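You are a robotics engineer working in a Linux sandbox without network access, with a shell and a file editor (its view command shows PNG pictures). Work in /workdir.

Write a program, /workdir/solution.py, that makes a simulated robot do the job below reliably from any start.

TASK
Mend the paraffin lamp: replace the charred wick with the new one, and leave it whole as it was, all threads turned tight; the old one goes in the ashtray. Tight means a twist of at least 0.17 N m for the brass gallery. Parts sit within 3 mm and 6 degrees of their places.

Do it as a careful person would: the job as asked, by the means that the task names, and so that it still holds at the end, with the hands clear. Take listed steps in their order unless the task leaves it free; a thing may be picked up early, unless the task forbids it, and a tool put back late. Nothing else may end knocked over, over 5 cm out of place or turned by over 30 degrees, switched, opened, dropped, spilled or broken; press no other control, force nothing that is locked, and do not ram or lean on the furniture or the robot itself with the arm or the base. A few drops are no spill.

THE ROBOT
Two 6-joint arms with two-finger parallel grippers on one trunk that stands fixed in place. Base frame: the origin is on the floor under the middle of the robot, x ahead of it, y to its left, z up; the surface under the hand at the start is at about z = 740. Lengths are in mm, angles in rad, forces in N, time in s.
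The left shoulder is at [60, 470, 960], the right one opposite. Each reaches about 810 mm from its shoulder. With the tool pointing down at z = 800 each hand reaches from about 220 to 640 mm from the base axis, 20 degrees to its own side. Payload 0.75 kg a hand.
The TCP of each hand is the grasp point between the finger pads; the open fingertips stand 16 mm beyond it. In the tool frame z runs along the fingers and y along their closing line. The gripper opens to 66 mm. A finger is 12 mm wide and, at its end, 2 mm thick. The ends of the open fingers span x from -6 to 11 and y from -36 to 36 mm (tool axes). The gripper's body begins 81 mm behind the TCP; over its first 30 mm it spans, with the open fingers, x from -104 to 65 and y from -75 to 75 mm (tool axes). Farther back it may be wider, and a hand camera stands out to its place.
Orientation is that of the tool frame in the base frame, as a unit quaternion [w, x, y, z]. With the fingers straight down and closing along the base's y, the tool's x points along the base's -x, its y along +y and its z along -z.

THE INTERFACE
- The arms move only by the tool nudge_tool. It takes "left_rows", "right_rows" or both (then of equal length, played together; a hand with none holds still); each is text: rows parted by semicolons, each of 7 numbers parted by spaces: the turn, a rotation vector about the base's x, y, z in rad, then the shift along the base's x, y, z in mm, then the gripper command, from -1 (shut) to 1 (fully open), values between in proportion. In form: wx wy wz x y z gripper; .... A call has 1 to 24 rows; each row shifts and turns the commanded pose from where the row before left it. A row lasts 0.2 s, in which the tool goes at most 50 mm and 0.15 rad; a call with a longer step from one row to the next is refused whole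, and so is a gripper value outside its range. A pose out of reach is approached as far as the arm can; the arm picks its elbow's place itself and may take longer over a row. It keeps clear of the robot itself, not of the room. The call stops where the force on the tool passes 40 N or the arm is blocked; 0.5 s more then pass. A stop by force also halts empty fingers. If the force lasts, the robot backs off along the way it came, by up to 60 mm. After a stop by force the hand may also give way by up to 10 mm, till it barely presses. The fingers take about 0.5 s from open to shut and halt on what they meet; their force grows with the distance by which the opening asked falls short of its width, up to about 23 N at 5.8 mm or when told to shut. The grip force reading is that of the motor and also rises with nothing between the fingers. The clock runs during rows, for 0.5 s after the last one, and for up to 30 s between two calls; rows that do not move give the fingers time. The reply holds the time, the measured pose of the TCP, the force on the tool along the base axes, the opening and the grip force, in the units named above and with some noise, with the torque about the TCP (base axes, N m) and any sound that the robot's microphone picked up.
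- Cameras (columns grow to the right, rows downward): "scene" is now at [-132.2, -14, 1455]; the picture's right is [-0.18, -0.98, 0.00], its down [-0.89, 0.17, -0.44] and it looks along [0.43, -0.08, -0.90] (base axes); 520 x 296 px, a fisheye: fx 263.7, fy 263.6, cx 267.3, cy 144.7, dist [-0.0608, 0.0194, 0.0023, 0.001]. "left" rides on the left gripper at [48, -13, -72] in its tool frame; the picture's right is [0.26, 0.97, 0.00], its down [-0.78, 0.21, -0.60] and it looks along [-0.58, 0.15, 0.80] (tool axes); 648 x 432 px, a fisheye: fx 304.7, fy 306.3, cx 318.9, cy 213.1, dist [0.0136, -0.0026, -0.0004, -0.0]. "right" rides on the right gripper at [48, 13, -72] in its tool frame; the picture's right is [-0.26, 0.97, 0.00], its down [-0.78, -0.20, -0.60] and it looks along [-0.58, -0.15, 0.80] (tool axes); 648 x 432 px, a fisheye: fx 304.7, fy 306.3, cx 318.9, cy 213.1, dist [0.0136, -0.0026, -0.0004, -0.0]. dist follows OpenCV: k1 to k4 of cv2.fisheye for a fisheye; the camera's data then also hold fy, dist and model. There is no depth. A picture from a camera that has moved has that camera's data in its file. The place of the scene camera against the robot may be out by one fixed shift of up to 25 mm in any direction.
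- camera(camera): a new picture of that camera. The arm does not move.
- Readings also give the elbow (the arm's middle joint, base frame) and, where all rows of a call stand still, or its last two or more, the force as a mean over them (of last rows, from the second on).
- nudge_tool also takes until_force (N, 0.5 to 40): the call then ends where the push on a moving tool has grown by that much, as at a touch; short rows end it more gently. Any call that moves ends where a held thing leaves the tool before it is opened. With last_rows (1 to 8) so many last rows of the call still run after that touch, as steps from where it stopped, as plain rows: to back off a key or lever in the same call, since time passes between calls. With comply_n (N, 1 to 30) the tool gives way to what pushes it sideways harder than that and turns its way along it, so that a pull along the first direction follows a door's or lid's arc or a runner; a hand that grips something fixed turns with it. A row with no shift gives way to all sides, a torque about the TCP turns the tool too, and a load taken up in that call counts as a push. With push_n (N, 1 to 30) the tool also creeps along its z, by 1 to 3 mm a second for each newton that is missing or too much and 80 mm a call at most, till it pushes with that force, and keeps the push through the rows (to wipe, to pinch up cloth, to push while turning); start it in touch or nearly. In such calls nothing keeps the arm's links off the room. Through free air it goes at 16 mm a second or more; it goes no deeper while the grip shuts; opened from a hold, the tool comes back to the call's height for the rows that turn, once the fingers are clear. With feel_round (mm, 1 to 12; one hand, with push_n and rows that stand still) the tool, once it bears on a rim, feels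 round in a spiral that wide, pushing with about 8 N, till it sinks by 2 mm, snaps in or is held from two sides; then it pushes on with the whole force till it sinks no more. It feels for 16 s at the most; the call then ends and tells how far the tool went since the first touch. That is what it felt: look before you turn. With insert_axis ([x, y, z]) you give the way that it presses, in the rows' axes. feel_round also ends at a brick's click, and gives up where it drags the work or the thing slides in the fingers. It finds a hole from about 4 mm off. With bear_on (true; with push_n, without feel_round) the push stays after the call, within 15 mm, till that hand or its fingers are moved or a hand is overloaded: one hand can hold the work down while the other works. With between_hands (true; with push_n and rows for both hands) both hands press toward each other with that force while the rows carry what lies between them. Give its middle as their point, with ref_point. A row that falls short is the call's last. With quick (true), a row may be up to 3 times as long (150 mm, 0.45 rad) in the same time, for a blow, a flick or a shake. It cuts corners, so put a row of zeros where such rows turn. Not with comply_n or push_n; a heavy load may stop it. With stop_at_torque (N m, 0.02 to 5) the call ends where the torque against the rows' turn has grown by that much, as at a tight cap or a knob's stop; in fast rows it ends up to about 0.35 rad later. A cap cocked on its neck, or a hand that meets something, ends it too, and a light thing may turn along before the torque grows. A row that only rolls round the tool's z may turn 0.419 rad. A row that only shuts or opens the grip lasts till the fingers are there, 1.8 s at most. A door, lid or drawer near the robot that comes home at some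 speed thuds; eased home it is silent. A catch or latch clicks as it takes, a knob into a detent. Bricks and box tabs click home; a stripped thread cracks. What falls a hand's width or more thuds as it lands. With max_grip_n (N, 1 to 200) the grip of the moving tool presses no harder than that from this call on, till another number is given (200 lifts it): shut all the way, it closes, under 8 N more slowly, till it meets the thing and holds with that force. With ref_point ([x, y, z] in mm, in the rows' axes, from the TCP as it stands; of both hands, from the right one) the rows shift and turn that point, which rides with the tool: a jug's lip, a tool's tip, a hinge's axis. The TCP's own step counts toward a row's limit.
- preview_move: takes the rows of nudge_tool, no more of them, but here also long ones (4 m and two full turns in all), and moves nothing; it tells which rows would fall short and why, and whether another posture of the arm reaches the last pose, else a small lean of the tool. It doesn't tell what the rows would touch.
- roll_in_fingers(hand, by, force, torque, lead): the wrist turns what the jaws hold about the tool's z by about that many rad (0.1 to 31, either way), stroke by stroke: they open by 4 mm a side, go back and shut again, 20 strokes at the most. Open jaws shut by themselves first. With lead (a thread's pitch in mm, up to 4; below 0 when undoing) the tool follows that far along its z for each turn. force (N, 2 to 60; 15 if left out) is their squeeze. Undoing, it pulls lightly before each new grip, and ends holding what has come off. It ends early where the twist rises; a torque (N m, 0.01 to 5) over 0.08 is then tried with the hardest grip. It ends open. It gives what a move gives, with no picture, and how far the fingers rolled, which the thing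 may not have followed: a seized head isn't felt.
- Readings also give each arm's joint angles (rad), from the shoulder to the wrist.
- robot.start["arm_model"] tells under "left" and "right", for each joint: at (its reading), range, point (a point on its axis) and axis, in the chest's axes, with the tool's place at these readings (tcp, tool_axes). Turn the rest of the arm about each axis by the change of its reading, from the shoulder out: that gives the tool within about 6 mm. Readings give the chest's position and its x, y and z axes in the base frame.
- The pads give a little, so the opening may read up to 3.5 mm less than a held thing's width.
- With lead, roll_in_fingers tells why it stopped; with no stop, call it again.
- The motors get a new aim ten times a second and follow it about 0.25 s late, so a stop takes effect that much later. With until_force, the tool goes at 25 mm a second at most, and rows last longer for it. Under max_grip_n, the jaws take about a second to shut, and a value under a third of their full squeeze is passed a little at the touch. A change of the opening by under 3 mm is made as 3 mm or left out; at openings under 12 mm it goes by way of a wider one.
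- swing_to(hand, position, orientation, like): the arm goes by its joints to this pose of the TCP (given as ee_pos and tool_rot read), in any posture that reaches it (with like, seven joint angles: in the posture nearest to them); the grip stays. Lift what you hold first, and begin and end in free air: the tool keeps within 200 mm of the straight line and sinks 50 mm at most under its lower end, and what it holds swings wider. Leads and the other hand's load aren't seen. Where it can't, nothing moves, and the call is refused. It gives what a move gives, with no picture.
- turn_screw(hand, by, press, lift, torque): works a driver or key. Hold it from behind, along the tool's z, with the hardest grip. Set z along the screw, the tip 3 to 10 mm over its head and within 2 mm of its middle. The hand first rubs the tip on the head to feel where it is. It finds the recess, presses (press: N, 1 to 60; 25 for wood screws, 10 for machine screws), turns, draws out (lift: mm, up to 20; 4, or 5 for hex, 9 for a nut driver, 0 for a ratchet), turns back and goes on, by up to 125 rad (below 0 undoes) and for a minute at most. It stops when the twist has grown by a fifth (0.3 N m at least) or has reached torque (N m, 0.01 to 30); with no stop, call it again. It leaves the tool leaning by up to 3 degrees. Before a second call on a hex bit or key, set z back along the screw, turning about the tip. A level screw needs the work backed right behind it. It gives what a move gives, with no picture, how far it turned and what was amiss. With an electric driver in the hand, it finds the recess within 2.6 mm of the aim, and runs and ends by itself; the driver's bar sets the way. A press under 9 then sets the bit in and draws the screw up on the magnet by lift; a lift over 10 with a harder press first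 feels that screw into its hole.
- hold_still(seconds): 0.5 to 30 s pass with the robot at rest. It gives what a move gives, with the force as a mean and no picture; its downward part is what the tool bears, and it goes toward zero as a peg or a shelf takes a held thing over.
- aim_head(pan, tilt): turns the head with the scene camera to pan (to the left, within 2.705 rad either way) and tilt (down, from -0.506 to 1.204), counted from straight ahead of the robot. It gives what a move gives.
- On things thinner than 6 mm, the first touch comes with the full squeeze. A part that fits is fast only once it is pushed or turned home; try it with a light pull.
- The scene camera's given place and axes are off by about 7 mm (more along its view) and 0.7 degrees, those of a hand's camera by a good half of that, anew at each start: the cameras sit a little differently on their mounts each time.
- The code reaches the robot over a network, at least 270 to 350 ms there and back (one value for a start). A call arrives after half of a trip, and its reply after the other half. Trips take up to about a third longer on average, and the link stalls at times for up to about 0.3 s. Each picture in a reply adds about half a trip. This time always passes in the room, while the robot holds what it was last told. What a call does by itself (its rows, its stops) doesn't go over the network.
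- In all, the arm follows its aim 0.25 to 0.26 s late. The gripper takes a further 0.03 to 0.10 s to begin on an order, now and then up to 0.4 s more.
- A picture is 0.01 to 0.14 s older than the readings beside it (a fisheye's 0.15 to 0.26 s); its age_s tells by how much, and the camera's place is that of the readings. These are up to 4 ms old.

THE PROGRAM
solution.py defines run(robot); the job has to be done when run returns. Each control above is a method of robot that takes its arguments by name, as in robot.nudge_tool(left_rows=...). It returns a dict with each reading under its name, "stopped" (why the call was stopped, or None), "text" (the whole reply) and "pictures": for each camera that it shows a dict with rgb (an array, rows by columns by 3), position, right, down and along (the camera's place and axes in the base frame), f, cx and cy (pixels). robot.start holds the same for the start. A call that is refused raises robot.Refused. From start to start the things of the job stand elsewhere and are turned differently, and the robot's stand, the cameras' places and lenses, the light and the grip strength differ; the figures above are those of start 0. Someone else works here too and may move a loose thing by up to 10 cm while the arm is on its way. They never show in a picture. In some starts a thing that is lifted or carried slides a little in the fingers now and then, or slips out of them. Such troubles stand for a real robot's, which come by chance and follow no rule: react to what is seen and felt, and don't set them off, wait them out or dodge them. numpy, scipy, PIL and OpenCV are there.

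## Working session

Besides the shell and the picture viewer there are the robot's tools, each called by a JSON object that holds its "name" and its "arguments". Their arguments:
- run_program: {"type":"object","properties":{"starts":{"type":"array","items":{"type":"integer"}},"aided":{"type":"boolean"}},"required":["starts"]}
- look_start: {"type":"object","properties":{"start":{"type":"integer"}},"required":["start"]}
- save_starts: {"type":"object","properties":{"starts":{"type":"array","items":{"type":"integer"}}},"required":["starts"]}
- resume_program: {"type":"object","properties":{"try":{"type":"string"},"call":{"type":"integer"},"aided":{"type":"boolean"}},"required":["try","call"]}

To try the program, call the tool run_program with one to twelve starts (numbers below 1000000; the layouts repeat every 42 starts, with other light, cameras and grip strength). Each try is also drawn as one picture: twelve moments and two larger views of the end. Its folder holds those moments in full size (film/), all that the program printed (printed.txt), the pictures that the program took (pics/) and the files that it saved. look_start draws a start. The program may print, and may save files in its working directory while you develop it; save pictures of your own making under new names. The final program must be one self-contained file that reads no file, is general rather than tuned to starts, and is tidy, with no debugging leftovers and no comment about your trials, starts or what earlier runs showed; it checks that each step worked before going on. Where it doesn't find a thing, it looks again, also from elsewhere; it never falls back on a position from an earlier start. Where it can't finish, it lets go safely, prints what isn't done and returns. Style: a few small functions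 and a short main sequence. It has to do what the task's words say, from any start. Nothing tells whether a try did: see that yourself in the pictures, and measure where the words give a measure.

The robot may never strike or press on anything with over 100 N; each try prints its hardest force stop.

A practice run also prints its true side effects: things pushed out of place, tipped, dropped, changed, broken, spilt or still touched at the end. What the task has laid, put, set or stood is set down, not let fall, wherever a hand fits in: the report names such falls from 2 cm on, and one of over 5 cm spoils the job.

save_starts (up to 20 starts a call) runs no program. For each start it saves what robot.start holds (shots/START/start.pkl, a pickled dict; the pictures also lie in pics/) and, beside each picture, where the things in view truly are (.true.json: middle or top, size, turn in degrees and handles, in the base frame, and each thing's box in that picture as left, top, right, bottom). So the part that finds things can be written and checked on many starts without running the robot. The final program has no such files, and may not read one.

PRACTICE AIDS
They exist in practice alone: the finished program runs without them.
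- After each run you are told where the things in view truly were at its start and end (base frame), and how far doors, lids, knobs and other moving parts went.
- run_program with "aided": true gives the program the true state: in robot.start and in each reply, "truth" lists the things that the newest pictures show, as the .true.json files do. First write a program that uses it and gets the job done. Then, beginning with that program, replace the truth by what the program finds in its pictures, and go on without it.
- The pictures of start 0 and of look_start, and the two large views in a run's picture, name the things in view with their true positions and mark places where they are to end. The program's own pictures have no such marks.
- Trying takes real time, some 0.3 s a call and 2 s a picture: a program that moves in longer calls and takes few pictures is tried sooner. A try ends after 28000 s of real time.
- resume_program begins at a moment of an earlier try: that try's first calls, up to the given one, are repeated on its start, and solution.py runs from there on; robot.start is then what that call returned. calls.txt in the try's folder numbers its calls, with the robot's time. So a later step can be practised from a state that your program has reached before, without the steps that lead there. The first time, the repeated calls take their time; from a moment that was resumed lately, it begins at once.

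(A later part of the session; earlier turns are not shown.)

{"name": "run_program", "arguments": {"starts": [40,28,37,3,4,13,16,18,26,29,35,38], "aided": true}}

```text
start 40: the program ran to its end; ended at 1253 s after 731 calls; force stops 0; side effects: none; picture: runs/036_start40/film.png
truly, at the start (base frame, mm): wick middle [382.0, 65.0, 769.0], turned 37.0 degrees; glass chimney middle [470.0, 180.0, 903.0], turned -90.0 degrees; opal shade middle [470.0, 180.0, 915.0], turned -90.0 degrees; dish top [342.0, -23.0, 753.0], turned -171.0 degrees; ashtray middle [342.0, -23.0, 758.0], turned -171.0 degrees; lamp font middle [470.0, 180.0, 795.0], turned -90.0 degrees; lamp board middle [450.0, 180.0, 756.0], turned -90.0 degrees
truly, at the end (base frame, mm): wick middle [469.0, 180.0, 840.0], turned 53.0 degrees; burner cone middle [469.0, 180.0, 854.0], turned -86.0 degrees; glass chimney middle [470.0, 179.0, 903.0], turned -137.0 degrees; opal shade middle [379.0, 506.0, 779.0], turned -47.0 degrees; brass gallery middle [470.0, 180.0, 843.0], turned 47.0 degrees; charred wick middle [331.0, -4.0, 773.0], turned -115.0 degrees; dish top [342.0, -24.0, 753.0], turned -171.0 degrees; lamp font middle [470.0, 180.0, 795.0], turned -90.0 degrees; lamp board middle [450.0, 180.0, 756.0], turned -90.0 degrees; lamp leaflet middle [763.0, 166.0, 873.0], turned -81.0 degrees; ashtray middle [342.0, -24.0, 758.0], turned -171.0 degrees
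the left hand was stopped in row 6 (left hand): the held thing left the tool; the commanded pose is now the measured one
the chimney doesn't sit right
EXIT
real time 1507 cpu 146 sim 1252

start 28: the program ran to its end; ended at 378 s after 206 calls; force stops 0; side effects: none; picture: runs/036_start28/film.png
truly, at the start (base frame, mm): glass chimney middle [420.0, 30.0, 903.0], turned -90.0 degrees; opal shade middle [420.0, 30.0, 915.0], turned -90.0 degrees; brass gallery middle [420.0, 30.0, 843.0], turned -90.0 degrees; dish top [330.0, -230.0, 753.0], turned -90.0 degrees; lamp font middle [420.0, 30.0, 795.0], turned -90.0 degrees; ashtray middle [330.0, -230.0, 758.0], turned -90.0 degrees; lamp board middle [400.0, 30.0, 756.0], turned -90.0 degrees; lamp leaflet middle [715.0, -63.0, 873.0], turned -103.0 degrees
truly, at the end (base frame, mm): wick middle [572.0, -13.0, 752.0], turned 43.0 degrees; burner cone middle [475.0, 196.0, 762.0], turned -74.0 degrees; glass chimney middle [490.0, 367.0, 804.0], turned -53.0 degrees; opal shade middle [330.0, 354.0, 779.0], turned -62.0 degrees; brass gallery middle [326.0, 215.0, 767.0], turned 52.0 degrees; charred wick middle [326.0, -217.0, 773.0], turned -91.0 degrees; dish top [330.0, -230.0, 753.0], turned -90.0 degrees; lamp font middle [420.0, 30.0, 795.0], turned -90.0 degrees; lamp board middle [400.0, 30.0, 756.0], turned -90.0 degrees; lamp leaflet middle [715.0, -63.0, 873.0], turned -103.0 degrees; ashtray middle [330.0, -230.0, 758.0], turned -90.0 degrees
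the left hand can't get at [540. -17. 756.]
the right hand can't get at [540. -17. 756.]
CRASH
real time 418 cpu 40 sim 378

start 37: the program ran to its end; ended at 2163 s after 1189 calls; force stops 0; side effects: none; picture: runs/036_start37/film.png
truly, at the start (base frame, mm): wick middle [531.0, 21.0, 769.0], turned -8.0 degrees; glass chimney middle [520.0, 130.0, 903.0], turned -90.0 degrees; opal shade middle [520.0, 130.0, 915.0], turned -90.0 degrees; brass gallery middle [520.0, 130.0, 843.0], turned -90.0 degrees; dish top [465.0, -115.0, 753.0], turned 100.0 degrees; ashtray middle [465.0, -115.0, 758.0], turned 100.0 degrees; lamp font middle [520.0, 130.0, 795.0], turned -90.0 degrees; lamp board middle [500.0, 130.0, 756.0], turned -90.0 degrees
truly, at the end (base frame, mm): wick middle [533.0, 161.0, 840.0], turned -76.0 degrees; burner cone middle [532.0, 161.0, 854.0], turned -172.0 degrees; glass chimney middle [534.0, 160.0, 903.0], turned 6.0 degrees; opal shade middle [430.0, 454.0, 779.0], turned -56.0 degrees; brass gallery middle [532.0, 161.0, 843.0], turned -9.0 degrees; charred wick middle [459.0, -105.0, 773.0], turned -93.0 degrees; dish top [466.0, -116.0, 753.0], turned 100.0 degrees; lamp font middle [532.0, 161.0, 795.0], turned 160.0 degrees; lamp board middle [501.0, 129.0, 756.0], turned -90.0 degrees; lamp leaflet middle [787.0, 78.0, 873.0], turned -92.0 degrees; ashtray middle [466.0, -116.0, 758.0], turned 100.0 degrees
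the left hand was stopped in row 8 (left hand): the held thing left the tool; the commanded pose is now the measured one
the fingers met something on their way to the gallery
the fingers met something on their way to the chimney
the fingers met something on their way to the chimney
the fingers met something on their way to the chimney
the fingers met something on their way to the chimney
EXIT
real time 2598 cpu 232 sim 2162

start 3: the program ran to its end; ended at 1189 s after 706 calls; force stops 0; side effects: none; picture: runs/036_start3/film.png
truly, at the start (base frame, mm): wick middle [292.0, -71.0, 769.0], turned -144.0 degrees; glass chimney middle [370.0, 30.0, 903.0], turned -90.0 degrees; opal shade middle [370.0, 30.0, 915.0], turned -90.0 degrees; dish top [395.0, -152.0, 753.0], turned -179.0 degrees; lamp font middle [370.0, 30.0, 795.0], turned -90.0 degrees; lamp board middle [350.0, 30.0, 756.0], turned -90.0 degrees; ashtray middle [395.0, -152.0, 758.0], turned -179.0 degrees; lamp leaflet middle [672.0, -13.0, 873.0], turned -101.0 degrees
truly, at the end (base frame, mm): wick middle [369.0, 31.0, 840.0], turned -51.0 degrees; burner cone middle [370.0, 31.0, 854.0], turned -96.0 degrees; glass chimney middle [370.0, 32.0, 903.0], turned 83.0 degrees; opal shade middle [280.0, 354.0, 779.0], turned -59.0 degrees; brass gallery middle [370.0, 31.0, 843.0], turned 44.0 degrees; charred wick middle [385.0, -134.0, 773.0], turned -95.0 degrees; dish top [395.0, -152.0, 753.0], turned -179.0 degrees; lamp font middle [370.0, 31.0, 795.0], turned -89.0 degrees; lamp board middle [350.0, 30.0, 756.0], turned -90.0 degrees; ashtray middle [395.0, -152.0, 758.0], turned -179.0 degrees; lamp leaflet middle [672.0, -13.0, 873.0], turned -101.0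 degrees
the left hand can't get at [267. 119. 773.]
the chimney doesn't stay as it was put
EXIT
real time 1384 cpu 109 sim 1188

start 4: the program ran to its end; ended at 1501 s after 819 calls; force stops 0; side effects: none; picture: runs/036_start4/film.png
truly, at the start (base frame, mm): glass chimney middle [470.0, 80.0, 903.0], turned -90.0 degrees; opal shade middle [470.0, 80.0, 915.0], turned -90.0 degrees; brass gallery middle [470.0, 80.0, 843.0], turned -90.0 degrees; dish top [386.0, -157.0, 753.0], turned -5.0 degrees; ashtray middle [386.0, -157.0, 758.0], turned -5.0 degrees; lamp font middle [470.0, 80.0, 795.0], turned -90.0 degrees; lamp board middle [450.0, 80.0, 756.0], turned -90.0 degrees
truly, at the end (base frame, mm): wick middle [467.0, 79.0, 840.0], turned -15.0 degrees; burner cone middle [467.0, 80.0, 854.0], turned -83.0 degrees; glass chimney middle [469.0, 79.0, 903.0], turned -81.0 degrees; opal shade middle [381.0, 403.0, 779.0], turned -60.0 degrees; brass gallery middle [468.0, 79.0, 843.0], turned 53.0 degrees; charred wick middle [377.0, -140.0, 773.0], turned -112.0 degrees; dish top [386.0, -157.0, 753.0], turned -5.0 degrees; lamp font middle [468.0, 79.0, 795.0], turned -92.0 degrees; lamp board middle [450.0, 80.0, 756.0], turned -90.0 degrees; ashtray middle [386.0, -157.0, 758.0], turned -5.0 degrees; lamp leaflet middle [777.0, 10.0, 873.0], turned -103.0 degrees
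the fingers met something on their way to the chimney
the left hand can't get at [364. 169. 774.]
the right hand can't get at [462.  80. 881.]
EXIT
real time 1662 cpu 143 sim 1500

start 13: the program ran to its end; ended at 1111 s after 653 calls; force stops 0; side effects: none; picture: runs/036_start13/film.png
truly, at the start (base frame, mm): wick middle [458.0, -29.0, 769.0], turned -129.0 degrees; glass chimney middle [470.0, 80.0, 903.0], turned -90.0 degrees; opal shade middle [470.0, 80.0, 915.0], turned -90.0 degrees; brass gallery middle [470.0, 80.0, 843.0], turned -90.0 degrees; dish top [424.0, -162.0, 753.0], turned -65.0 degrees; ashtray middle [424.0, -162.0, 758.0], turned -65.0 degrees; lamp font middle [470.0, 80.0, 795.0], turned -90.0 degrees; lamp board middle [450.0, 80.0, 756.0], turned -90.0 degrees
truly, at the end (base frame, mm): wick middle [470.0, 80.0, 840.0], turned -2.0 degrees; burner cone middle [470.0, 80.0, 854.0], turned -91.0 degrees; glass chimney middle [471.0, 79.0, 903.0], turned 33.0 degrees; opal shade middle [382.0, 405.0, 779.0], turned -64.0 degrees; brass gallery middle [470.0, 80.0, 843.0], turned 50.0 degrees; charred wick middle [417.0, -145.0, 773.0], turned -87.0 degrees; dish top [424.0, -162.0, 753.0], turned -65.0 degrees; lamp font middle [470.0, 80.0, 795.0], turned -90.0 degrees; lamp board middle [450.0, 80.0, 756.0], turned -90.0 degrees; lamp leaflet middle [745.0, 30.0, 873.0], turned -81.0 degrees; ashtray middle [424.0, -162.0, 758.0], turned -65.0 degrees
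EXIT
real time 1298 cpu 102 sim 1110

start 16: the program ran to its end; ended at 1601 s after 842 calls; force stops 0; side effects: none; picture: runs/036_start16/film.png
truly, at the start (base frame, mm): wick middle [503.0, -51.0, 769.0], turned 97.0 degrees; glass chimney middle [470.0, 80.0, 903.0], turned -90.0 degrees; opal shade middle [470.0, 80.0, 915.0], turned -90.0 degrees; brass gallery middle [470.0, 80.0, 843.0], turned -90.0 degrees; dish top [350.0, -127.0, 753.0], turned 34.0 degrees; ashtray middle [350.0, -127.0, 758.0], turned 34.0 degrees; lamp font middle [470.0, 80.0, 795.0], turned -90.0 degrees; lamp board middle [450.0, 80.0, 756.0], turned -90.0 degrees
truly, at the end (base frame, mm): wick middle [470.0, 79.0, 840.0], turned 58.0 degrees; burner cone middle [471.0, 79.0, 854.0], turned -90.0 degrees; glass chimney middle [470.0, 80.0, 903.0], turned -104.0 degrees; opal shade middle [380.0, 404.0, 779.0], turned -57.0 degrees; brass gallery middle [470.0, 80.0, 843.0], turned 53.0 degrees; charred wick middle [336.0, -99.0, 773.0], turned -108.0 degrees; dish top [350.0, -127.0, 753.0], turned 34.0 degrees; lamp font middle [470.0, 80.0, 795.0], turned -90.0 degrees; lamp board middle [450.0, 80.0, 756.0], turned -90.0 degrees; ashtray middle [350.0, -127.0, 758.0], turned 34.0 degrees; lamp leaflet middle [765.0, -31.0, 873.0], turned -83.0 degrees
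the left hand can't get at [424. -20. 755.]
the left hand can't get at [366. 170. 774.]
the left hand can't get at [331. -14. 781.]
the left hand was stopped in row 6 (left hand): the held thing left the tool; the commanded pose is now the measured one
the fingers met something on their way to the chimney
EXIT
real time 1740 cpu 169 sim 1600

start 18: the program ran to its end; ended at 1390 s after 734 calls; force stops 0; side effects: none; picture: runs/036_start18/film.png
truly, at the start (base frame, mm): wick middle [277.0, 90.0, 769.0], turned 62.0 degrees; glass chimney middle [420.0, 230.0, 903.0], turned -90.0 degrees; opal shade middle [420.0, 230.0, 915.0], turned -90.0 degrees; dish top [330.0, -30.0, 753.0], turned -90.0 degrees; lamp font middle [420.0, 230.0, 795.0], turned -90.0 degrees; lamp board middle [400.0, 230.0, 756.0], turned -90.0 degrees
truly, at the end (base frame, mm): wick middle [419.0, 230.0, 840.0], turned 69.0 degrees; burner cone middle [420.0, 230.0, 854.0], turned -88.0 degrees; glass chimney middle [420.0, 229.0, 903.0], turned 105.0 degrees; opal shade middle [327.0, 553.0, 779.0], turned -40.0 degrees; brass gallery middle [420.0, 230.0, 843.0], turned 50.0 degrees; charred wick middle [324.0, -14.0, 773.0], turned -114.0 degrees; dish top [332.0, -32.0, 753.0], turned -91.0 degrees; lamp font middle [420.0, 230.0, 795.0], turned -90.0 degrees; lamp board middle [400.0, 230.0, 756.0], turned -90.0 degrees; lamp leaflet middle [726.0, 173.0, 873.0], turned -83.0 degrees; ashtray middle [332.0, -32.0, 758.0], turned -91.0 degrees
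the chimney doesn't stay as it was put
EXIT
real time 1617 cpu 225 sim 1389

start 26: the program ran to its end; ended at 1273 s after 719 calls; force stops 0; side effects: none; picture: runs/036_start26/film.png
truly, at the start (base frame, mm): wick middle [324.0, -4.0, 769.0], turned -122.0 degrees; glass chimney middle [420.0, 30.0, 903.0], turned -90.0 degrees; opal shade middle [420.0, 30.0, 915.0], turned -90.0 degrees; dish top [440.0, -161.0, 753.0], turned -107.0 degrees; lamp font middle [420.0, 30.0, 795.0], turned -90.0 degrees; lamp board middle [400.0, 30.0, 756.0], turned -90.0 degrees; ashtray middle [440.0, -161.0, 758.0], turned -107.0 degrees
truly, at the end (base frame, mm): wick middle [420.0, 30.0, 840.0], turned 56.0 degrees; burner cone middle [420.0, 30.0, 854.0], turned -92.0 degrees; glass chimney middle [420.0, 29.0, 903.0], turned -168.0 degrees; opal shade middle [330.0, 354.0, 779.0], turned -63.0 degrees; brass gallery middle [420.0, 30.0, 843.0], turned 33.0 degrees; charred wick middle [429.0, -146.0, 773.0], turned -80.0 degrees; dish top [440.0, -161.0, 753.0], turned -107.0 degrees; lamp font middle [420.0, 30.0, 795.0], turned -91.0 degrees; lamp board middle [400.0, 30.0, 756.0], turned -90.0 degrees; ashtray middle [440.0, -161.0, 758.0], turned -107.0 degrees; lamp leaflet middle [697.0, -30.0, 873.0], turned -92.0 degrees
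the left hand can't get at [319. 120. 773.]
EXIT
real time 1399 cpu 99 sim 1272

start 29: the program ran to its end; ended at 1261 s after 732 calls; force stops 0; side effects: none; picture: runs/036_start29/film.png
truly, at the start (base frame, mm): wick middle [494.0, -51.0, 769.0], turned -80.0 degrees; glass chimney middle [470.0, 80.0, 903.0], turned -90.0 degrees; opal shade middle [470.0, 80.0, 915.0], turned -90.0 degrees; brass gallery middle [470.0, 80.0, 843.0], turned -90.0 degrees; dish top [346.0, -146.0, 753.0], turned -24.0 degrees; lamp font middle [470.0, 80.0, 795.0], turned -90.0 degrees; lamp board middle [450.0, 80.0, 756.0], turned -90.0 degrees; ashtray middle [346.0, -146.0, 758.0], turned -24.0 degrees
truly, at the end (base frame, mm): wick middle [470.0, 79.0, 840.0], turned 116.0 degrees; burner cone middle [470.0, 80.0, 854.0], turned -92.0 degrees; glass chimney middle [471.0, 80.0, 903.0], turned 104.0 degrees; opal shade middle [380.0, 404.0, 779.0], turned -60.0 degrees; brass gallery middle [470.0, 80.0, 843.0], turned 37.0 degrees; charred wick middle [337.0, -124.0, 773.0], turned -111.0 degrees; dish top [346.0, -146.0, 753.0], turned -24.0 degrees; lamp font middle [470.0, 80.0, 795.0], turned -90.0 degrees; lamp board middle [450.0, 80.0, 756.0], turned -90.0 degrees; lamp leaflet middle [733.0, 117.0, 873.0], turned -93.0 degrees; ashtray middle [346.0, -146.0, 758.0], turned -24.0 degrees
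the left hand can't get at [474. -50. 755.]
EXIT
real time 1451 cpu 132 sim 1260

start 35: the program ran to its end; ended at 1109 s after 652 calls; force stops 0; side effects: none; picture: runs/036_start35/film.png
truly, at the start (base frame, mm): wick middle [329.0, -8.0, 769.0], turned -150.0 degrees; glass chimney middle [470.0, 80.0, 903.0], turned -90.0 degrees; opal shade middle [470.0, 80.0, 915.0], turned -90.0 degrees; dish top [490.0, -104.0, 753.0], turned -123.0 degrees; ashtray middle [490.0, -104.0, 758.0], turned -123.0 degrees; lamp font middle [470.0, 80.0, 795.0], turned -90.0 degrees; lamp board middle [450.0, 80.0, 756.0], turned -90.0 degrees
truly, at the end (base frame, mm): wick middle [470.0, 79.0, 840.0], turned -28.0 degrees; burner cone middle [469.0, 79.0, 854.0], turned -91.0 degrees; glass chimney middle [470.0, 79.0, 903.0], turned 91.0 degrees; opal shade middle [380.0, 405.0, 779.0], turned -58.0 degrees; brass gallery middle [469.0, 80.0, 843.0], turned 52.0 degrees; charred wick middle [481.0, -92.0, 773.0], turned -82.0 degrees; dish top [490.0, -104.0, 753.0], turned -123.0 degrees; lamp font middle [469.0, 80.0, 795.0], turned -91.0 degrees; lamp board middle [450.0, 80.0, 756.0], turned -90.0 degrees; ashtray middle [490.0, -104.0, 758.0], turned -123.0 degrees; lamp leaflet middle [727.0, 83.0, 873.0], turned -87.0 degrees
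EXIT
real time 1358 cpu 104 sim 1108

start 38: the program ran to its end; ended at 1311 s after 766 calls; force stops 0; side effects: none; picture: runs/036_start38/film.png
truly, at the start (base frame, mm): wick middle [390.0, 75.0, 769.0], turned 55.0 degrees; glass chimney middle [370.0, 180.0, 903.0], turned -90.0 degrees; opal shade middle [370.0, 180.0, 915.0], turned -90.0 degrees; brass gallery middle [370.0, 180.0, 843.0], turned -90.0 degrees; dish top [325.0, -49.0, 753.0], turned -12.0 degrees; ashtray middle [325.0, -49.0, 758.0], turned -12.0 degrees; lamp font middle [370.0, 180.0, 795.0], turned -90.0 degrees; lamp board middle [350.0, 180.0, 756.0], turned -90.0 degrees
truly, at the end (base frame, mm): wick middle [369.0, 181.0, 840.0], turned 82.0 degrees; burner cone middle [370.0, 180.0, 854.0], turned -91.0 degrees; glass chimney middle [369.0, 180.0, 903.0], turned 113.0 degrees; opal shade middle [279.0, 505.0, 779.0], turned -39.0 degrees; brass gallery middle [370.0, 180.0, 843.0], turned 47.0 degrees; charred wick middle [316.0, -31.0, 773.0], turned -109.0 degrees; dish top [325.0, -50.0, 753.0], turned -12.0 degrees; lamp font middle [370.0, 180.0, 795.0], turned -90.0 degrees; lamp board middle [350.0, 180.0, 756.0], turned -90.0 degrees; ashtray middle [325.0, -50.0, 758.0], turned -12.0 degrees; lamp leaflet middle [668.0, 197.0, 873.0], turned -93.0 degrees
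the left hand can't get at [366. 179. 855.]
the left hand can't get at [362. 181. 881.]
EXIT
real time 1508 cpu 116 sim 1310
```

```bash
cd /workdir; tail -32 runs/036_start28/trace.txt | cut -c1-170
```

```text
      [206] truth wick [572.0, -13.0, 752.0] yaw 43.0 tilt 74 foot 734.0
Traceback (most recent call last):
  File "solution.py", line 1509, in run
    try: _run(r)
         ~~~~^^^
  File "solution.py", line 1376, in run
    job.attempt(*steps[0])
    ~~~~~~~~~~~^^^^^^^^^^^
  File "solution.py", line 1490, in g
    try: f(j,*a)
         ~^^^^^^
  File "solution.py", line 1404, in attempt
    _att(j,lambda p:_scatter(j,p,home),part); _save(j)
    ~~~~^^^^^^^^^^^^^^^^^^^^^^^^^^^^^^^^^^^^
  File "solution.py", line 1347, in attempt
    self.reach_otherwise(part)
    ~~~~~~~~~~~~~~~~~~~~^^^^^^
  File "solution.py", line 1338, in reach_otherwise
    return self.bring_out(part, heap)
           ~~~~~~~~~~~~~~^^^^^^^^^^^^
  File "solution.py", line 1328, in bring_out
    self.recover(part)
    ~~~~~~~~~~~~^^^^^^
  File "solution.py", line 1497, in g
    if save: _save(s)
             ~~~~~^^^
  File "solution.py", line 1473, in _save
    job={k:v for k,v in vars(j).items() if isinstance(v,(np.ndarray,int,float))},stack=[P.index(p) for p in j.stack],held=h.load and P.index(h.load),parts=[(p.place,p.lea
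                                                                                                                                     ~~~~~~~^^^^^^^^
ValueError: <<run_path>.Part object at 0x7f5408170270> is not in list
CRASH
real time 418 cpu 40 sim 378
```

```bash
cd /workdir && grep -nE "truth lamp font|^the |^== |SCATTER|ROUND|twists" runs/036_start37/trace.txt | cut -c1-190 | head -70
```

```text
1:== [0] t=0 step 1 get_ready 
7:      [1] truth lamp font [520.0, 130.0, 795.0] yaw -90.0 tilt 0 foot 749.0
15:== [14] t=29 step 2 attempt shade
56:== [41] t=82 step 3 attempt chimney
97:== [69] t=127 step 4 attempt gallery
159:== [111] t=206 step 5 attempt cone
200:== [137] t=244 step 6 attempt charred wick
247:== [169] t=296 step 7 attempt new wick
285:   [198] SCATTER new wick to [477.3  37.8 749. ] bearing 186
294:the left hand can't get at [502.  37. 755.]
439:   [303] ROUND OK new wick
469:   [325] SCATTER new wick to [546.2 -45.1 749. ] bearing 112
571:   [396] ROUND OK new wick
572:== [396] t=691 step 8 attempt cone
624:== [427] t=734 step 9 attempt gallery
702:      [484] truth lamp font [520.0, 130.0, 795.0] yaw -89.0 tilt 0 foot 749.0
721:      [492] truth lamp font [519.0, 131.0, 796.0] yaw -89.0 tilt 1 foot 749.0
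725:      [493] truth lamp font [519.0, 130.0, 795.0] yaw -89.0 tilt 0 foot 749.0
729:      [495] truth lamp font [519.0, 130.0, 795.0] yaw -90.0 tilt 0 foot 749.0
734:      [496] truth lamp font [516.0, 133.0, 795.0] yaw -93.0 tilt 0 foot 749.0
741:      [500] truth lamp font [517.0, 133.0, 795.0] yaw -93.0 tilt 0 foot 749.0
748:      [503] truth lamp font [516.0, 133.0, 795.0] yaw -93.0 tilt 0 foot 749.0
752:      [504] truth lamp font [517.0, 133.0, 795.0] yaw -93.0 tilt 0 foot 749.0
756:      [506] truth lamp font [516.0, 133.0, 795.0] yaw -93.0 tilt 0 foot 749.0
761:      [507] truth lamp font [515.0, 136.0, 795.0] yaw -97.0 tilt 0 foot 749.0
766:      [509] truth lamp font [516.0, 137.0, 796.0] yaw -98.0 tilt 1 foot 749.0
769:      [510] truth lamp font [516.0, 137.0, 796.0] yaw -99.0 tilt 1 foot 749.0
772:      [511] truth lamp font [517.0, 138.0, 796.0] yaw -99.0 tilt 1 foot 749.0
776:      [512] truth lamp font [518.0, 138.0, 796.0] yaw -100.0 tilt 1 foot 749.0
780:      [513] truth lamp font [527.0, 144.0, 795.0] yaw -110.0 tilt 0 foot 749.0
788:      [517] truth lamp font [527.0, 143.0, 795.0] yaw -110.0 tilt 0 foot 749.0
792:      [520] truth lamp font [527.0, 143.0, 795.0] yaw -111.0 tilt 0 foot 749.0
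796:      [521] truth lamp font [523.0, 137.0, 795.0] yaw -117.0 tilt 0 foot 749.0
800:      [522] truth lamp font [517.0, 132.0, 795.0] yaw -125.0 tilt 0 foot 749.0
804:      [523] truth lamp font [515.0, 132.0, 795.0] yaw -127.0 tilt 0 foot 749.0
813:      [527] truth lamp font [513.0, 136.0, 796.0] yaw -132.0 tilt 1 foot 749.0
817:      [528] truth lamp font [514.0, 137.0, 796.0] yaw -133.0 tilt 1 foot 749.0
821:      [529] truth lamp font [516.0, 139.0, 797.0] yaw -136.0 tilt 2 foot 749.0
825:      [530] truth lamp font [518.0, 141.0, 797.0] yaw -139.0 tilt 2 foot 749.0
829:      [531] truth lamp font [522.0, 144.0, 797.0] yaw -144.0 tilt 2 foot 749.0
833:      [532] truth lamp font [525.0, 147.0, 796.0] yaw -148.0 tilt 1 foot 749.0
837:      [533] truth lamp font [529.0, 149.0, 796.0] yaw -152.0 tilt 1 foot 749.0
841:      [534] truth lamp font [532.0, 150.0, 796.0] yaw -156.0 tilt 1 foot 749.0
845:      [535] truth lamp font [534.0, 150.0, 796.0] yaw -158.0 tilt 1 foot 749.0
849:      [536] truth lamp font [534.0, 151.0, 795.0] yaw -158.0 tilt 0 foot 749.0
853:      [537] truth lamp font [555.0, 155.0, 807.0] yaw -173.0 tilt 13 foot 743.0
854:   twists turned 16.1 0.16 0.14 0.10 0.18 0.17 0.21 0.15 0.19 0.15 0.14 0.20 0.17 0.17 0.16 0.20 0.21 0.17 0.21 0.23 0.18 0.19 0.14 0.20 0.22 0.21 0.18 0.17 0.24 0.21 0.18 0.18 0.22 0.16
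859:      [538] truth lamp font [556.0, 156.0, 807.0] yaw -174.0 tilt 13 foot 743.0
864:      [539] truth lamp font [547.0, 164.0, 795.0] yaw -176.0 tilt 0 foot 749.0
867:the gallery doesn't sit right
895:      [565] truth lamp font [547.0, 163.0, 795.0] yaw -176.0 tilt 0 foot 749.0
901:      [566] truth lamp font [543.0, 152.0, 795.0] yaw -165.0 tilt 0 foot 749.0
910:      [569] truth lamp font [542.0, 152.0, 795.0] yaw -166.0 tilt 0 foot 749.0
919:      [571] truth lamp font [541.0, 153.0, 795.0] yaw -167.0 tilt 0 foot 749.0
924:      [573] truth lamp font [540.0, 154.0, 796.0] yaw -168.0 tilt 1 foot 749.0
929:      [574] truth lamp font [541.0, 153.0, 795.0] yaw -168.0 tilt 0 foot 749.0
942:the left hand can't get at [552. 163. 883.]
1048:      [647] truth lamp font [540.0, 153.0, 795.0] yaw -168.0 tilt 0 foot 749.0
1067:      [659] truth lamp font [536.0, 156.0, 795.0] yaw -173.0 tilt 0 foot 749.0
1085:      [670] truth lamp font [534.0, 160.0, 796.0] yaw -178.0 tilt 1 foot 749.0
1090:      [672] truth lamp font [535.0, 160.0, 796.0] yaw -178.0 tilt 1 foot 749.0
1094:      [673] truth lamp font [535.0, 160.0, 796.0] yaw -179.0 tilt 1 foot 749.0
1098:      [674] truth lamp font [536.0, 162.0, 796.0] yaw 180.0 tilt 1 foot 749.0
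1103:      [675] truth lamp font [537.0, 162.0, 796.0] yaw 179.0 tilt 1 foot 748.0
1107:      [676] truth lamp font [538.0, 164.0, 796.0] yaw 177.0 tilt 1 foot 749.0
1111:      [677] truth lamp font [539.0, 164.0, 796.0] yaw 176.0 tilt 1 foot 749.0
1115:      [678] truth lamp font [539.0, 164.0, 795.0] yaw 175.0 tilt 0 foot 749.0
1119:      [679] truth lamp font [540.0, 165.0, 795.0] yaw 175.0 tilt 0 foot 749.0
1125:      [682] truth lamp font [540.0, 164.0, 795.0] yaw 175.0 tilt 0 foot 749.0
1134:      [687] truth lamp font [535.0, 161.0, 795.0] yaw 169.0 tilt 0 foot 749.0
```

```bash
cd /workdir && sed -n '640,870p' runs/036_start37/trace.txt | grep -vE " lower \[|truth (burner|opal|charred|dish|ashtray|wick|glass)" | cut -c1-420 | awk 'NR<140' | cut -c1-330 | sed 's/^ *//' | grep -vE "truth lamp font" | head -100
```

```text
[442] truth brass gallery [426.0, 317.0, 767.0] yaw 56.0 tilt 0 foot 749.0
[442] shut_on foot [430.2 317.8 769.1] z [  7.   -2.9 -56.8] j6 -0.038 w 51.4 F [-0.9, 0.4, 0.2] T [-0.04, -0.03, -0.04]
[443] truth brass gallery [427.0, 316.0, 797.0] yaw 56.0 tilt 0 foot 779.0
[444] truth brass gallery [523.0, 128.0, 894.0] yaw 41.0 tilt 0 foot 876.0
[445] truth brass gallery [522.0, 129.0, 894.0] yaw 41.0 tilt 0 foot 876.0
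[446] truth brass gallery [522.0, 128.0, 899.0] yaw 41.0 tilt 0 foot 880.0
[446] travel foot [526.  129.6 881.2] z [  6.3  -4.7 -56.8] j6 -0.047 w 51.4 F [10.8, -6.4, -0.5] T [0.05, 0.14, 0.0]
[447] fit GALLERY at [526.5 129.1 883. ] d=[ 0.6 -0.6  1.8] tilt 0.4 sup 0.70/0.00 n 797 (0.3s)
[447] sight_load foot [526.5 129.1 883. ] z [  6.3  -4.7 -56.8] j6 -0.047 w 51.4 F [10.8, -6.4, -0.5] T [0.05, 0.14, 0.0]
hold [ 5.5 -0.1 34.3] [ -7.6   0.  -56.8] change [ 0.8 -0.1  1.8] 0.4
[447] fit WITH_CONE at [524.9 131.1 751.3] d=[-0.7  1.1 -0.9] tilt 0.2 sup 0.56/0.42 n 354 (0.5s)
[448] truth brass gallery [521.0, 128.0, 899.0] yaw 41.0 tilt 0 foot 880.0
[449] truth brass gallery [520.0, 129.0, 897.0] yaw 41.0 tilt 0 foot 878.0
[450] truth brass gallery [519.0, 130.0, 889.0] yaw 41.0 tilt 0 foot 871.0
[451] truth brass gallery [520.0, 129.0, 886.0] yaw 41.0 tilt 0 foot 868.0
[452] truth brass gallery [521.0, 129.0, 884.0] yaw 41.0 tilt 0 foot 866.0
[453] truth brass gallery [520.0, 129.0, 881.0] yaw 41.0 tilt 0 foot 863.0
[454] truth brass gallery [519.0, 130.0, 876.0] yaw 41.0 tilt 0 foot 857.0
[455] truth brass gallery [520.0, 129.0, 874.0] yaw 41.0 tilt 1 foot 856.0
[456] truth brass gallery [520.0, 129.0, 868.0] yaw 41.0 tilt 1 foot 849.0
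[457] truth brass gallery [519.0, 130.0, 863.0] yaw 41.0 tilt 0 foot 845.0
[458] truth brass gallery [520.0, 129.0, 858.0] yaw 41.0 tilt 1 foot 840.0
[459] truth brass gallery [520.0, 130.0, 852.0] yaw 41.0 tilt 1 foot 833.0
[460] truth brass gallery [520.0, 130.0, 849.0] yaw 41.0 tilt 1 foot 830.0
[461] truth brass gallery [520.0, 130.0, 847.0] yaw 41.0 tilt 0 foot 829.0
[464] lower -> 0.1 foot [525.1 130.7 831.7] z [  6.7  -4.8 -56.7] j6 -0.047 w 51.2 F [8.7, -5.1, 5.4] T [0.24, 0.25, 0.0]
[467] fit GALLERY at [524.7 130.8 831.3] d=[-0.1 -0.3 -0.2] tilt 0.3 sup 0.61/0.35 n 585 (0.2s)
[467] fit GALLERY at [524.7 130.8 831.3] d=[-0.1 -0.3 -0.2] tilt 0.3 sup 0.60/0.00 n 585 (0.4s)
[470] travel foot [523.7 131.8 889.4] z [  0.3  -0.2 -57.3] j6 -0.042 w 66.0 F [-5.1, 3.2, -1.2] T [-0.14, -0.06, 0.01]
[481] lower -> -0.0 foot [522.4 133.3 850.1] z [  0.1   0.1 -57.3] j6 -0.042 w 66.0 F [4.7, -3.4, 0.6] T [-0.02, 0.14, -0.02]
[481] straddle foot [522.4 133.3 850.1] z [  0.1   0.1 -57.3] j6 -0.042 w 66.0 F [4.7, -3.4, 0.6] T [-0.02, 0.14, -0.02]
[484] truth brass gallery [520.0, 131.0, 849.0] yaw 47.0 tilt 3 foot 830.0
[484] shut_on foot [525.  129.2 842.8] z [ -3.5  -3.4 -57.1] j6 2.456 w 50.0 F [-4.6, 3.4, 1.0] T [-0.1, -0.15, -0.05]
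[485] truth brass gallery [519.0, 131.0, 858.0] yaw 14.0 tilt 3 foot 838.0
[486] truth brass gallery [520.0, 132.0, 858.0] yaw -20.0 tilt 3 foot 839.0
[487] truth brass gallery [521.0, 132.0, 857.0] yaw -54.0 tilt 2 foot 837.0
[488] truth brass gallery [520.0, 130.0, 847.0] yaw -88.0 tilt 0 foot 829.0
[489] truth brass gallery [520.0, 130.0, 847.0] yaw -122.0 tilt 0 foot 829.0
[490] truth brass gallery [520.0, 130.0, 847.0] yaw -156.0 tilt 0 foot 828.0
[491] truth brass gallery [520.0, 131.0, 847.0] yaw 169.0 tilt 0 foot 828.0
[492] truth brass gallery [519.0, 131.0, 847.0] yaw 135.0 tilt 1 foot 828.0
[493] truth brass gallery [519.0, 130.0, 846.0] yaw 135.0 tilt 0 foot 828.0
[495] truth brass gallery [519.0, 130.0, 846.0] yaw 137.0 tilt 0 foot 828.0
[495] shut_on foot [524.1 127.  838.1] z [ -3.5  -3.4 -57.1] j6 2.492 w 50.6 F [-6.1, 2.9, -3.0] T [-0.06, -0.39, 0.03]
[496] truth brass gallery [516.0, 133.0, 846.0] yaw 106.0 tilt 0 foot 828.0
[497] truth brass gallery [516.0, 133.0, 846.0] yaw 73.0 tilt 0 foot 828.0
[498] truth brass gallery [516.0, 133.0, 846.0] yaw 38.0 tilt 0 foot 828.0
[499] truth brass gallery [516.0, 133.0, 846.0] yaw 5.0 tilt 0 foot 827.0
[500] truth brass gallery [517.0, 133.0, 846.0] yaw -30.0 tilt 0 foot 827.0
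[501] truth brass gallery [517.0, 133.0, 845.0] yaw -64.0 tilt 0 foot 827.0
[502] truth brass gallery [517.0, 133.0, 845.0] yaw -98.0 tilt 0 foot 827.0
[503] truth brass gallery [516.0, 133.0, 845.0] yaw -133.0 tilt 0 foot 827.0
[504] truth brass gallery [517.0, 133.0, 845.0] yaw -133.0 tilt 0 foot 827.0
[506] truth brass gallery [516.0, 133.0, 845.0] yaw -132.0 tilt 0 foot 827.0
[506] shut_on foot [523.3 126.3 835.4] z [ -3.5  -3.3 -57.1] j6 2.485 w 50.0 F [0.4, -1.0, 0.3] T [0.01, -0.51, -0.06]
[507] truth brass gallery [515.0, 136.0, 845.0] yaw -165.0 tilt 0 foot 827.0
[508] truth brass gallery [515.0, 136.0, 845.0] yaw 178.0 tilt 0 foot 826.0
[509] truth brass gallery [517.0, 137.0, 845.0] yaw 161.0 tilt 1 foot 827.0
[510] truth brass gallery [517.0, 137.0, 845.0] yaw 155.0 tilt 1 foot 827.0
[511] truth brass gallery [517.0, 137.0, 845.0] yaw 138.0 tilt 1 foot 827.0
[512] truth brass gallery [518.0, 138.0, 845.0] yaw 122.0 tilt 1 foot 827.0
[513] truth brass gallery [527.0, 144.0, 844.0] yaw 106.0 tilt 0 foot 826.0
[514] truth brass gallery [527.0, 144.0, 844.0] yaw 89.0 tilt 0 foot 826.0
[515] truth brass gallery [527.0, 144.0, 844.0] yaw 72.0 tilt 0 foot 826.0
[516] truth brass gallery [527.0, 144.0, 844.0] yaw 55.0 tilt 0 foot 826.0
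[517] truth brass gallery [527.0, 143.0, 844.0] yaw 38.0 tilt 0 foot 826.0
[518] truth brass gallery [527.0, 143.0, 844.0] yaw 21.0 tilt 0 foot 826.0
[519] truth brass gallery [527.0, 143.0, 844.0] yaw 15.0 tilt 0 foot 826.0
[520] truth brass gallery [527.0, 143.0, 844.0] yaw -1.0 tilt 0 foot 825.0
[521] truth brass gallery [523.0, 137.0, 844.0] yaw -19.0 tilt 0 foot 826.0
[522] truth brass gallery [517.0, 132.0, 844.0] yaw -37.0 tilt 0 foot 825.0
[523] truth brass gallery [515.0, 132.0, 844.0] yaw -54.0 tilt 0 foot 825.0
[526] shut_on foot [521.4 125.6 835.1] z [ -3.6  -3.3 -57.1] j6 2.501 w 51.2 F [-10.8, 5.6, -2.8] T [-0.02, -0.59, -0.09]
[527] truth brass gallery [514.0, 136.0, 844.0] yaw -66.0 tilt 1 foot 825.0
[528] truth brass gallery [515.0, 137.0, 845.0] yaw -82.0 tilt 1 foot 826.0
[529] truth brass gallery [517.0, 138.0, 845.0] yaw -97.0 tilt 2 foot 826.0
[530] truth brass gallery [519.0, 140.0, 845.0] yaw -101.0 tilt 2 foot 826.0
[531] truth brass gallery [523.0, 143.0, 845.0] yaw -106.0 tilt 2 foot 826.0
[532] truth brass gallery [525.0, 146.0, 845.0] yaw -111.0 tilt 1 foot 826.0
[533] truth brass gallery [529.0, 148.0, 844.0] yaw -116.0 tilt 1 foot 825.0
[534] truth brass gallery [532.0, 150.0, 844.0] yaw -122.0 tilt 1 foot 825.0
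[535] truth brass gallery [534.0, 150.0, 844.0] yaw -126.0 tilt 1 foot 825.0
[536] truth brass gallery [534.0, 151.0, 843.0] yaw -126.0 tilt 0 foot 825.0
[537] truth brass gallery [563.0, 148.0, 854.0] yaw -142.0 tilt 13 foot 830.0
twists turned 16.1 0.16 0.14 0.10 0.18 0.17 0.21 0.15 0.19 0.15 0.14 0.20 0.17 0.17 0.16 0.20 0.21 0.17 0.21 0.23 0.18 0.19 0.14 0.20 0.22 0.21 0.18 0.17 0.24 0.21 0.18 0.18 0.22 0.16 0.13 0.17 0.27 0.25 0.30 0.29 0.34 0.32 0.34
[537] screw_on foot [529.1 144.  852.5] z [  0.3   0.6 -57.3] j6 0.030 w 66.0 F [9.0, -4.0, 10.3] T [0.21, -0.01, 0.55]
[538] truth brass gallery [564.0, 149.0, 854.0] yaw -143.0 tilt 13 foot 830.0
[539] truth brass gallery [547.0, 164.0, 843.0] yaw -144.0 tilt 0 foot 825.0
[540] fit GALLERY at [517.2 135.  823.7] d=[-7.7  3.9 -3.9] tilt 0.4 sup 0.16/0.16 n 590 (0.2s)
[540] fit GALLERY at [525.8 140.2 819.5] d=[ 1.   9.1 -8.1] tilt 12.0 sup 0.22/0.21 n 565 (0.4s)
the gallery doesn't sit right
[542] recover foot [525.1 133.5 902.8] z [  0.2  -0.2 -57.3] j6 0.007 w 66.0 F [-17.5, 11.8, -3.3] T [-0.11, -0.05, -0.01]
[543] travel foot [519.6 132.2 879. ] z [ -0.1  -0.1 -57.3] j6 -0.049 w 66.0 F [3.0, -1.7, 1.3] T [0.03, 0.16, -0.03]
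[544] fit WITH_GALLERY at [518.9 132.6 750.9] d=[-6.   1.5 -0.4] tilt 0.7 sup 0.13/0.12 n 448 (0.4s)
```

```bash
cd /workdir && for r in runs/03[356]_start*; do echo "$r $(grep -h 'twists turned' $r/trace.txt | awk '{printf "%s | ", $3; for(i=NF-7;i<=NF;i++) printf "%s ", $i; printf " || "}') $(grep 'truth lamp font' $r/trace.txt | tail -1 | sed 's/.*font//')"; done | cut -c1-230
```

```text
runs/033_start20 13.0 | 0.21 0.18 0.22 0.19 0.32 0.21 0.48 0.77  ||   [420.0, 130.0, 795.0] yaw -90.0 tilt 0 foot 749.0
runs/033_start21 12.5 | 0.15 0.13 0.13 0.10 0.09 0.10 0.33 0.39  ||   [420.0, 130.0, 795.0] yaw -90.0 tilt 0 foot 749.0
runs/033_start23 12.7 | 0.11 0.15 0.21 0.23 0.30 0.29 0.39 0.43  ||   [420.0, 180.0, 795.0] yaw -90.0 tilt 0 foot 749.0
runs/033_start24   [420.0, 130.0, 795.0] yaw -90.0 tilt 0 foot 749.0
runs/033_start32 12.5 | 0.16 0.13 0.09 0.06 0.07 0.24 0.31 0.39  ||   [420.0, 80.0, 795.0] yaw -90.0 tilt 0 foot 749.0
runs/033_start33 12.4 | 0.17 0.17 0.15 0.16 0.20 0.21 0.34 0.45  ||   [470.0, 81.0, 795.0] yaw -90.0 tilt 0 foot 749.0
runs/033_start34 12.8 | 0.15 0.12 0.10 0.08 0.12 0.17 0.37 0.42  ||   [370.0, 79.0, 795.0] yaw -90.0 tilt 0 foot 749.0
runs/033_start36 16.4 | 0.10 0.11 0.10 0.16 0.17 0.15 0.39 0.42  ||   [469.0, 130.0, 795.0] yaw -91.0 tilt 0 foot 749.0
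runs/033_start39 12.8 | 0.08 0.11 0.05 0.13 0.14 0.30 0.40 0.41  ||   [468.0, 130.0, 795.0] yaw -91.0 tilt 0 foot 749.0
runs/033_start40 12.8 | 0.13 0.14 0.23 0.12 0.21 0.22 0.36 0.47  ||   [464.0, 187.0, 795.0] yaw -103.0 tilt 0 foot 749.0
runs/033_start42   [420.0, 130.0, 795.0] yaw -90.0 tilt 0 foot 749.0
runs/033_start55 12.6 | 0.15 0.14 0.15 0.15 0.29 0.30 0.39 0.42  ||   [471.0, 80.0, 795.0] yaw -90.0 tilt 0 foot 749.0
runs/035_start20 12.6 | 0.14 0.16 0.11 0.12 0.22 0.30 0.41 0.45  ||   [420.0, 130.0, 795.0] yaw -90.0 tilt 0 foot 749.0
runs/035_start21 12.5 | 0.08 0.13 0.12 0.11 0.12 0.27 0.31 0.36  ||   [418.0, 128.0, 795.0] yaw -90.0 tilt 0 foot 749.0
runs/035_start23 12.6 | 0.14 0.14 0.10 0.13 0.11 0.18 0.32 0.33  ||   [420.0, 181.0, 795.0] yaw -89.0 tilt 0 foot 749.0
runs/035_start24 12.5 | 0.14 0.15 0.13 0.19 0.18 0.16 0.37 0.44  ||   [420.0, 130.0, 795.0] yaw -90.0 tilt 0 foot 749.0
runs/035_start28 12.5 | 0.12 0.09 0.11 0.13 0.12 0.26 0.33 0.41  ||   [421.0, 30.0, 795.0] yaw -90.0 tilt 0 foot 749.0
runs/035_start31 12.6 | 0.14 0.10 0.15 0.13 0.24 0.28 0.40 0.42  ||   [371.0, 33.0, 795.0] yaw -87.0 tilt 0 foot 749.0
runs/035_start33 12.8 | 0.17 0.18 0.19 0.22 0.16 0.32 0.36 0.43  || 12.7 | 0.18 0.20 0.17 0.14 0.19 0.19 0.38 0.48  ||   [476.0, 87.0, 795.0] yaw -99.0 tilt 0 foot 749.0
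runs/035_start36 12.7 | 0.15 0.19 0.14 0.11 0.12 0.15 0.43 0.41  ||   [470.0, 130.0, 795.0] yaw -90.0 tilt 0 foot 749.0
runs/035_start37 12.5 | 0.16 0.18 0.17 0.14 0.18 0.26 0.36 0.45  ||   [520.0, 130.0, 795.0] yaw -90.0 tilt 0 foot 749.0
runs/035_start40   [470.0, 180.0, 795.0] yaw -90.0 tilt 0 foot 749.0
runs/035_start42 12.6 | 0.22 0.24 0.12 0.20 0.28 0.33 0.43 0.50  ||   [420.0, 130.0, 795.0] yaw -90.0 tilt 0 foot 749.0
runs/035_start55 12.7 | 0.15 0.15 0.12 0.12 0.09 0.18 0.46 0.49  ||   [470.0, 79.0, 795.0] yaw -90.0 tilt 0 foot 749.0
runs/036_start13 12.6 | 0.11 0.14 0.17 0.18 0.22 0.30 0.43 0.46  ||   [470.0, 80.0, 795.0] yaw -90.0 tilt 0 foot 749.0
runs/036_start16 12.5 | 0.16 0.14 0.09 0.08 0.10 0.16 0.32 0.42  ||   [470.0, 80.0, 795.0] yaw -90.0 tilt 0 foot 749.0
runs/036_start18 12.7 | 0.16 0.14 0.16 0.12 0.20 0.19 0.45 0.49  ||   [420.0, 230.0, 795.0] yaw -90.0 tilt 0 foot 749.0
runs/036_start26 12.8 | 0.14 0.12 0.13 0.24 0.18 0.20 0.40 0.47  ||   [420.0, 30.0, 795.0] yaw -91.0 tilt 0 foot 749.0
runs/036_start28   [420.0, 30.0, 795.0] yaw -90.0 tilt 0 foot 749.0
runs/036_start29 12.8 | 0.14 0.19 0.17 0.18 0.12 0.31 0.40 0.44  ||   [470.0, 80.0, 795.0] yaw -90.0 tilt 0 foot 749.0
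runs/036_start3 12.5 | 0.19 0.13 0.18 0.14 0.15 0.18 0.38 0.44  ||   [370.0, 31.0, 795.0] yaw -89.0 tilt 0 foot 749.0
runs/036_start35 12.5 | 0.14 0.17 0.18 0.19 0.14 0.15 0.38 0.45  ||   [469.0, 80.0, 795.0] yaw -91.0 tilt 0 foot 749.0
runs/036_start37 16.1 | 0.17 0.27 0.25 0.30 0.29 0.34 0.32 0.34  || 15.9 | 0.18 0.21 0.24 0.29 0.27 0.29 0.36 0.38  || 12.8 | 0.15 0.18 0.15 0.17 0.15 0.28 0.34 0.42  ||   [532.0, 161.0, 795.0] yaw 160.0 tilt 0 foot 749.0
runs/036_start38 12.6 | 0.12 0.10 0.25 0.06 0.15 0.30 0.49 0.40  ||   [370.0, 180.0, 795.0] yaw -90.0 tilt 0 foot 749.0
runs/036_start4 12.5 | 0.20 0.20 0.17 0.14 0.16 0.28 0.35 0.41  ||   [468.0, 79.0, 795.0] yaw -92.0 tilt 0 foot 749.0
runs/036_start40 12.7 | 0.16 0.17 0.17 0.24 0.33 0.34 0.39 0.43  ||   [470.0, 180.0, 795.0] yaw -90.0 tilt 0 foot 749.0
```

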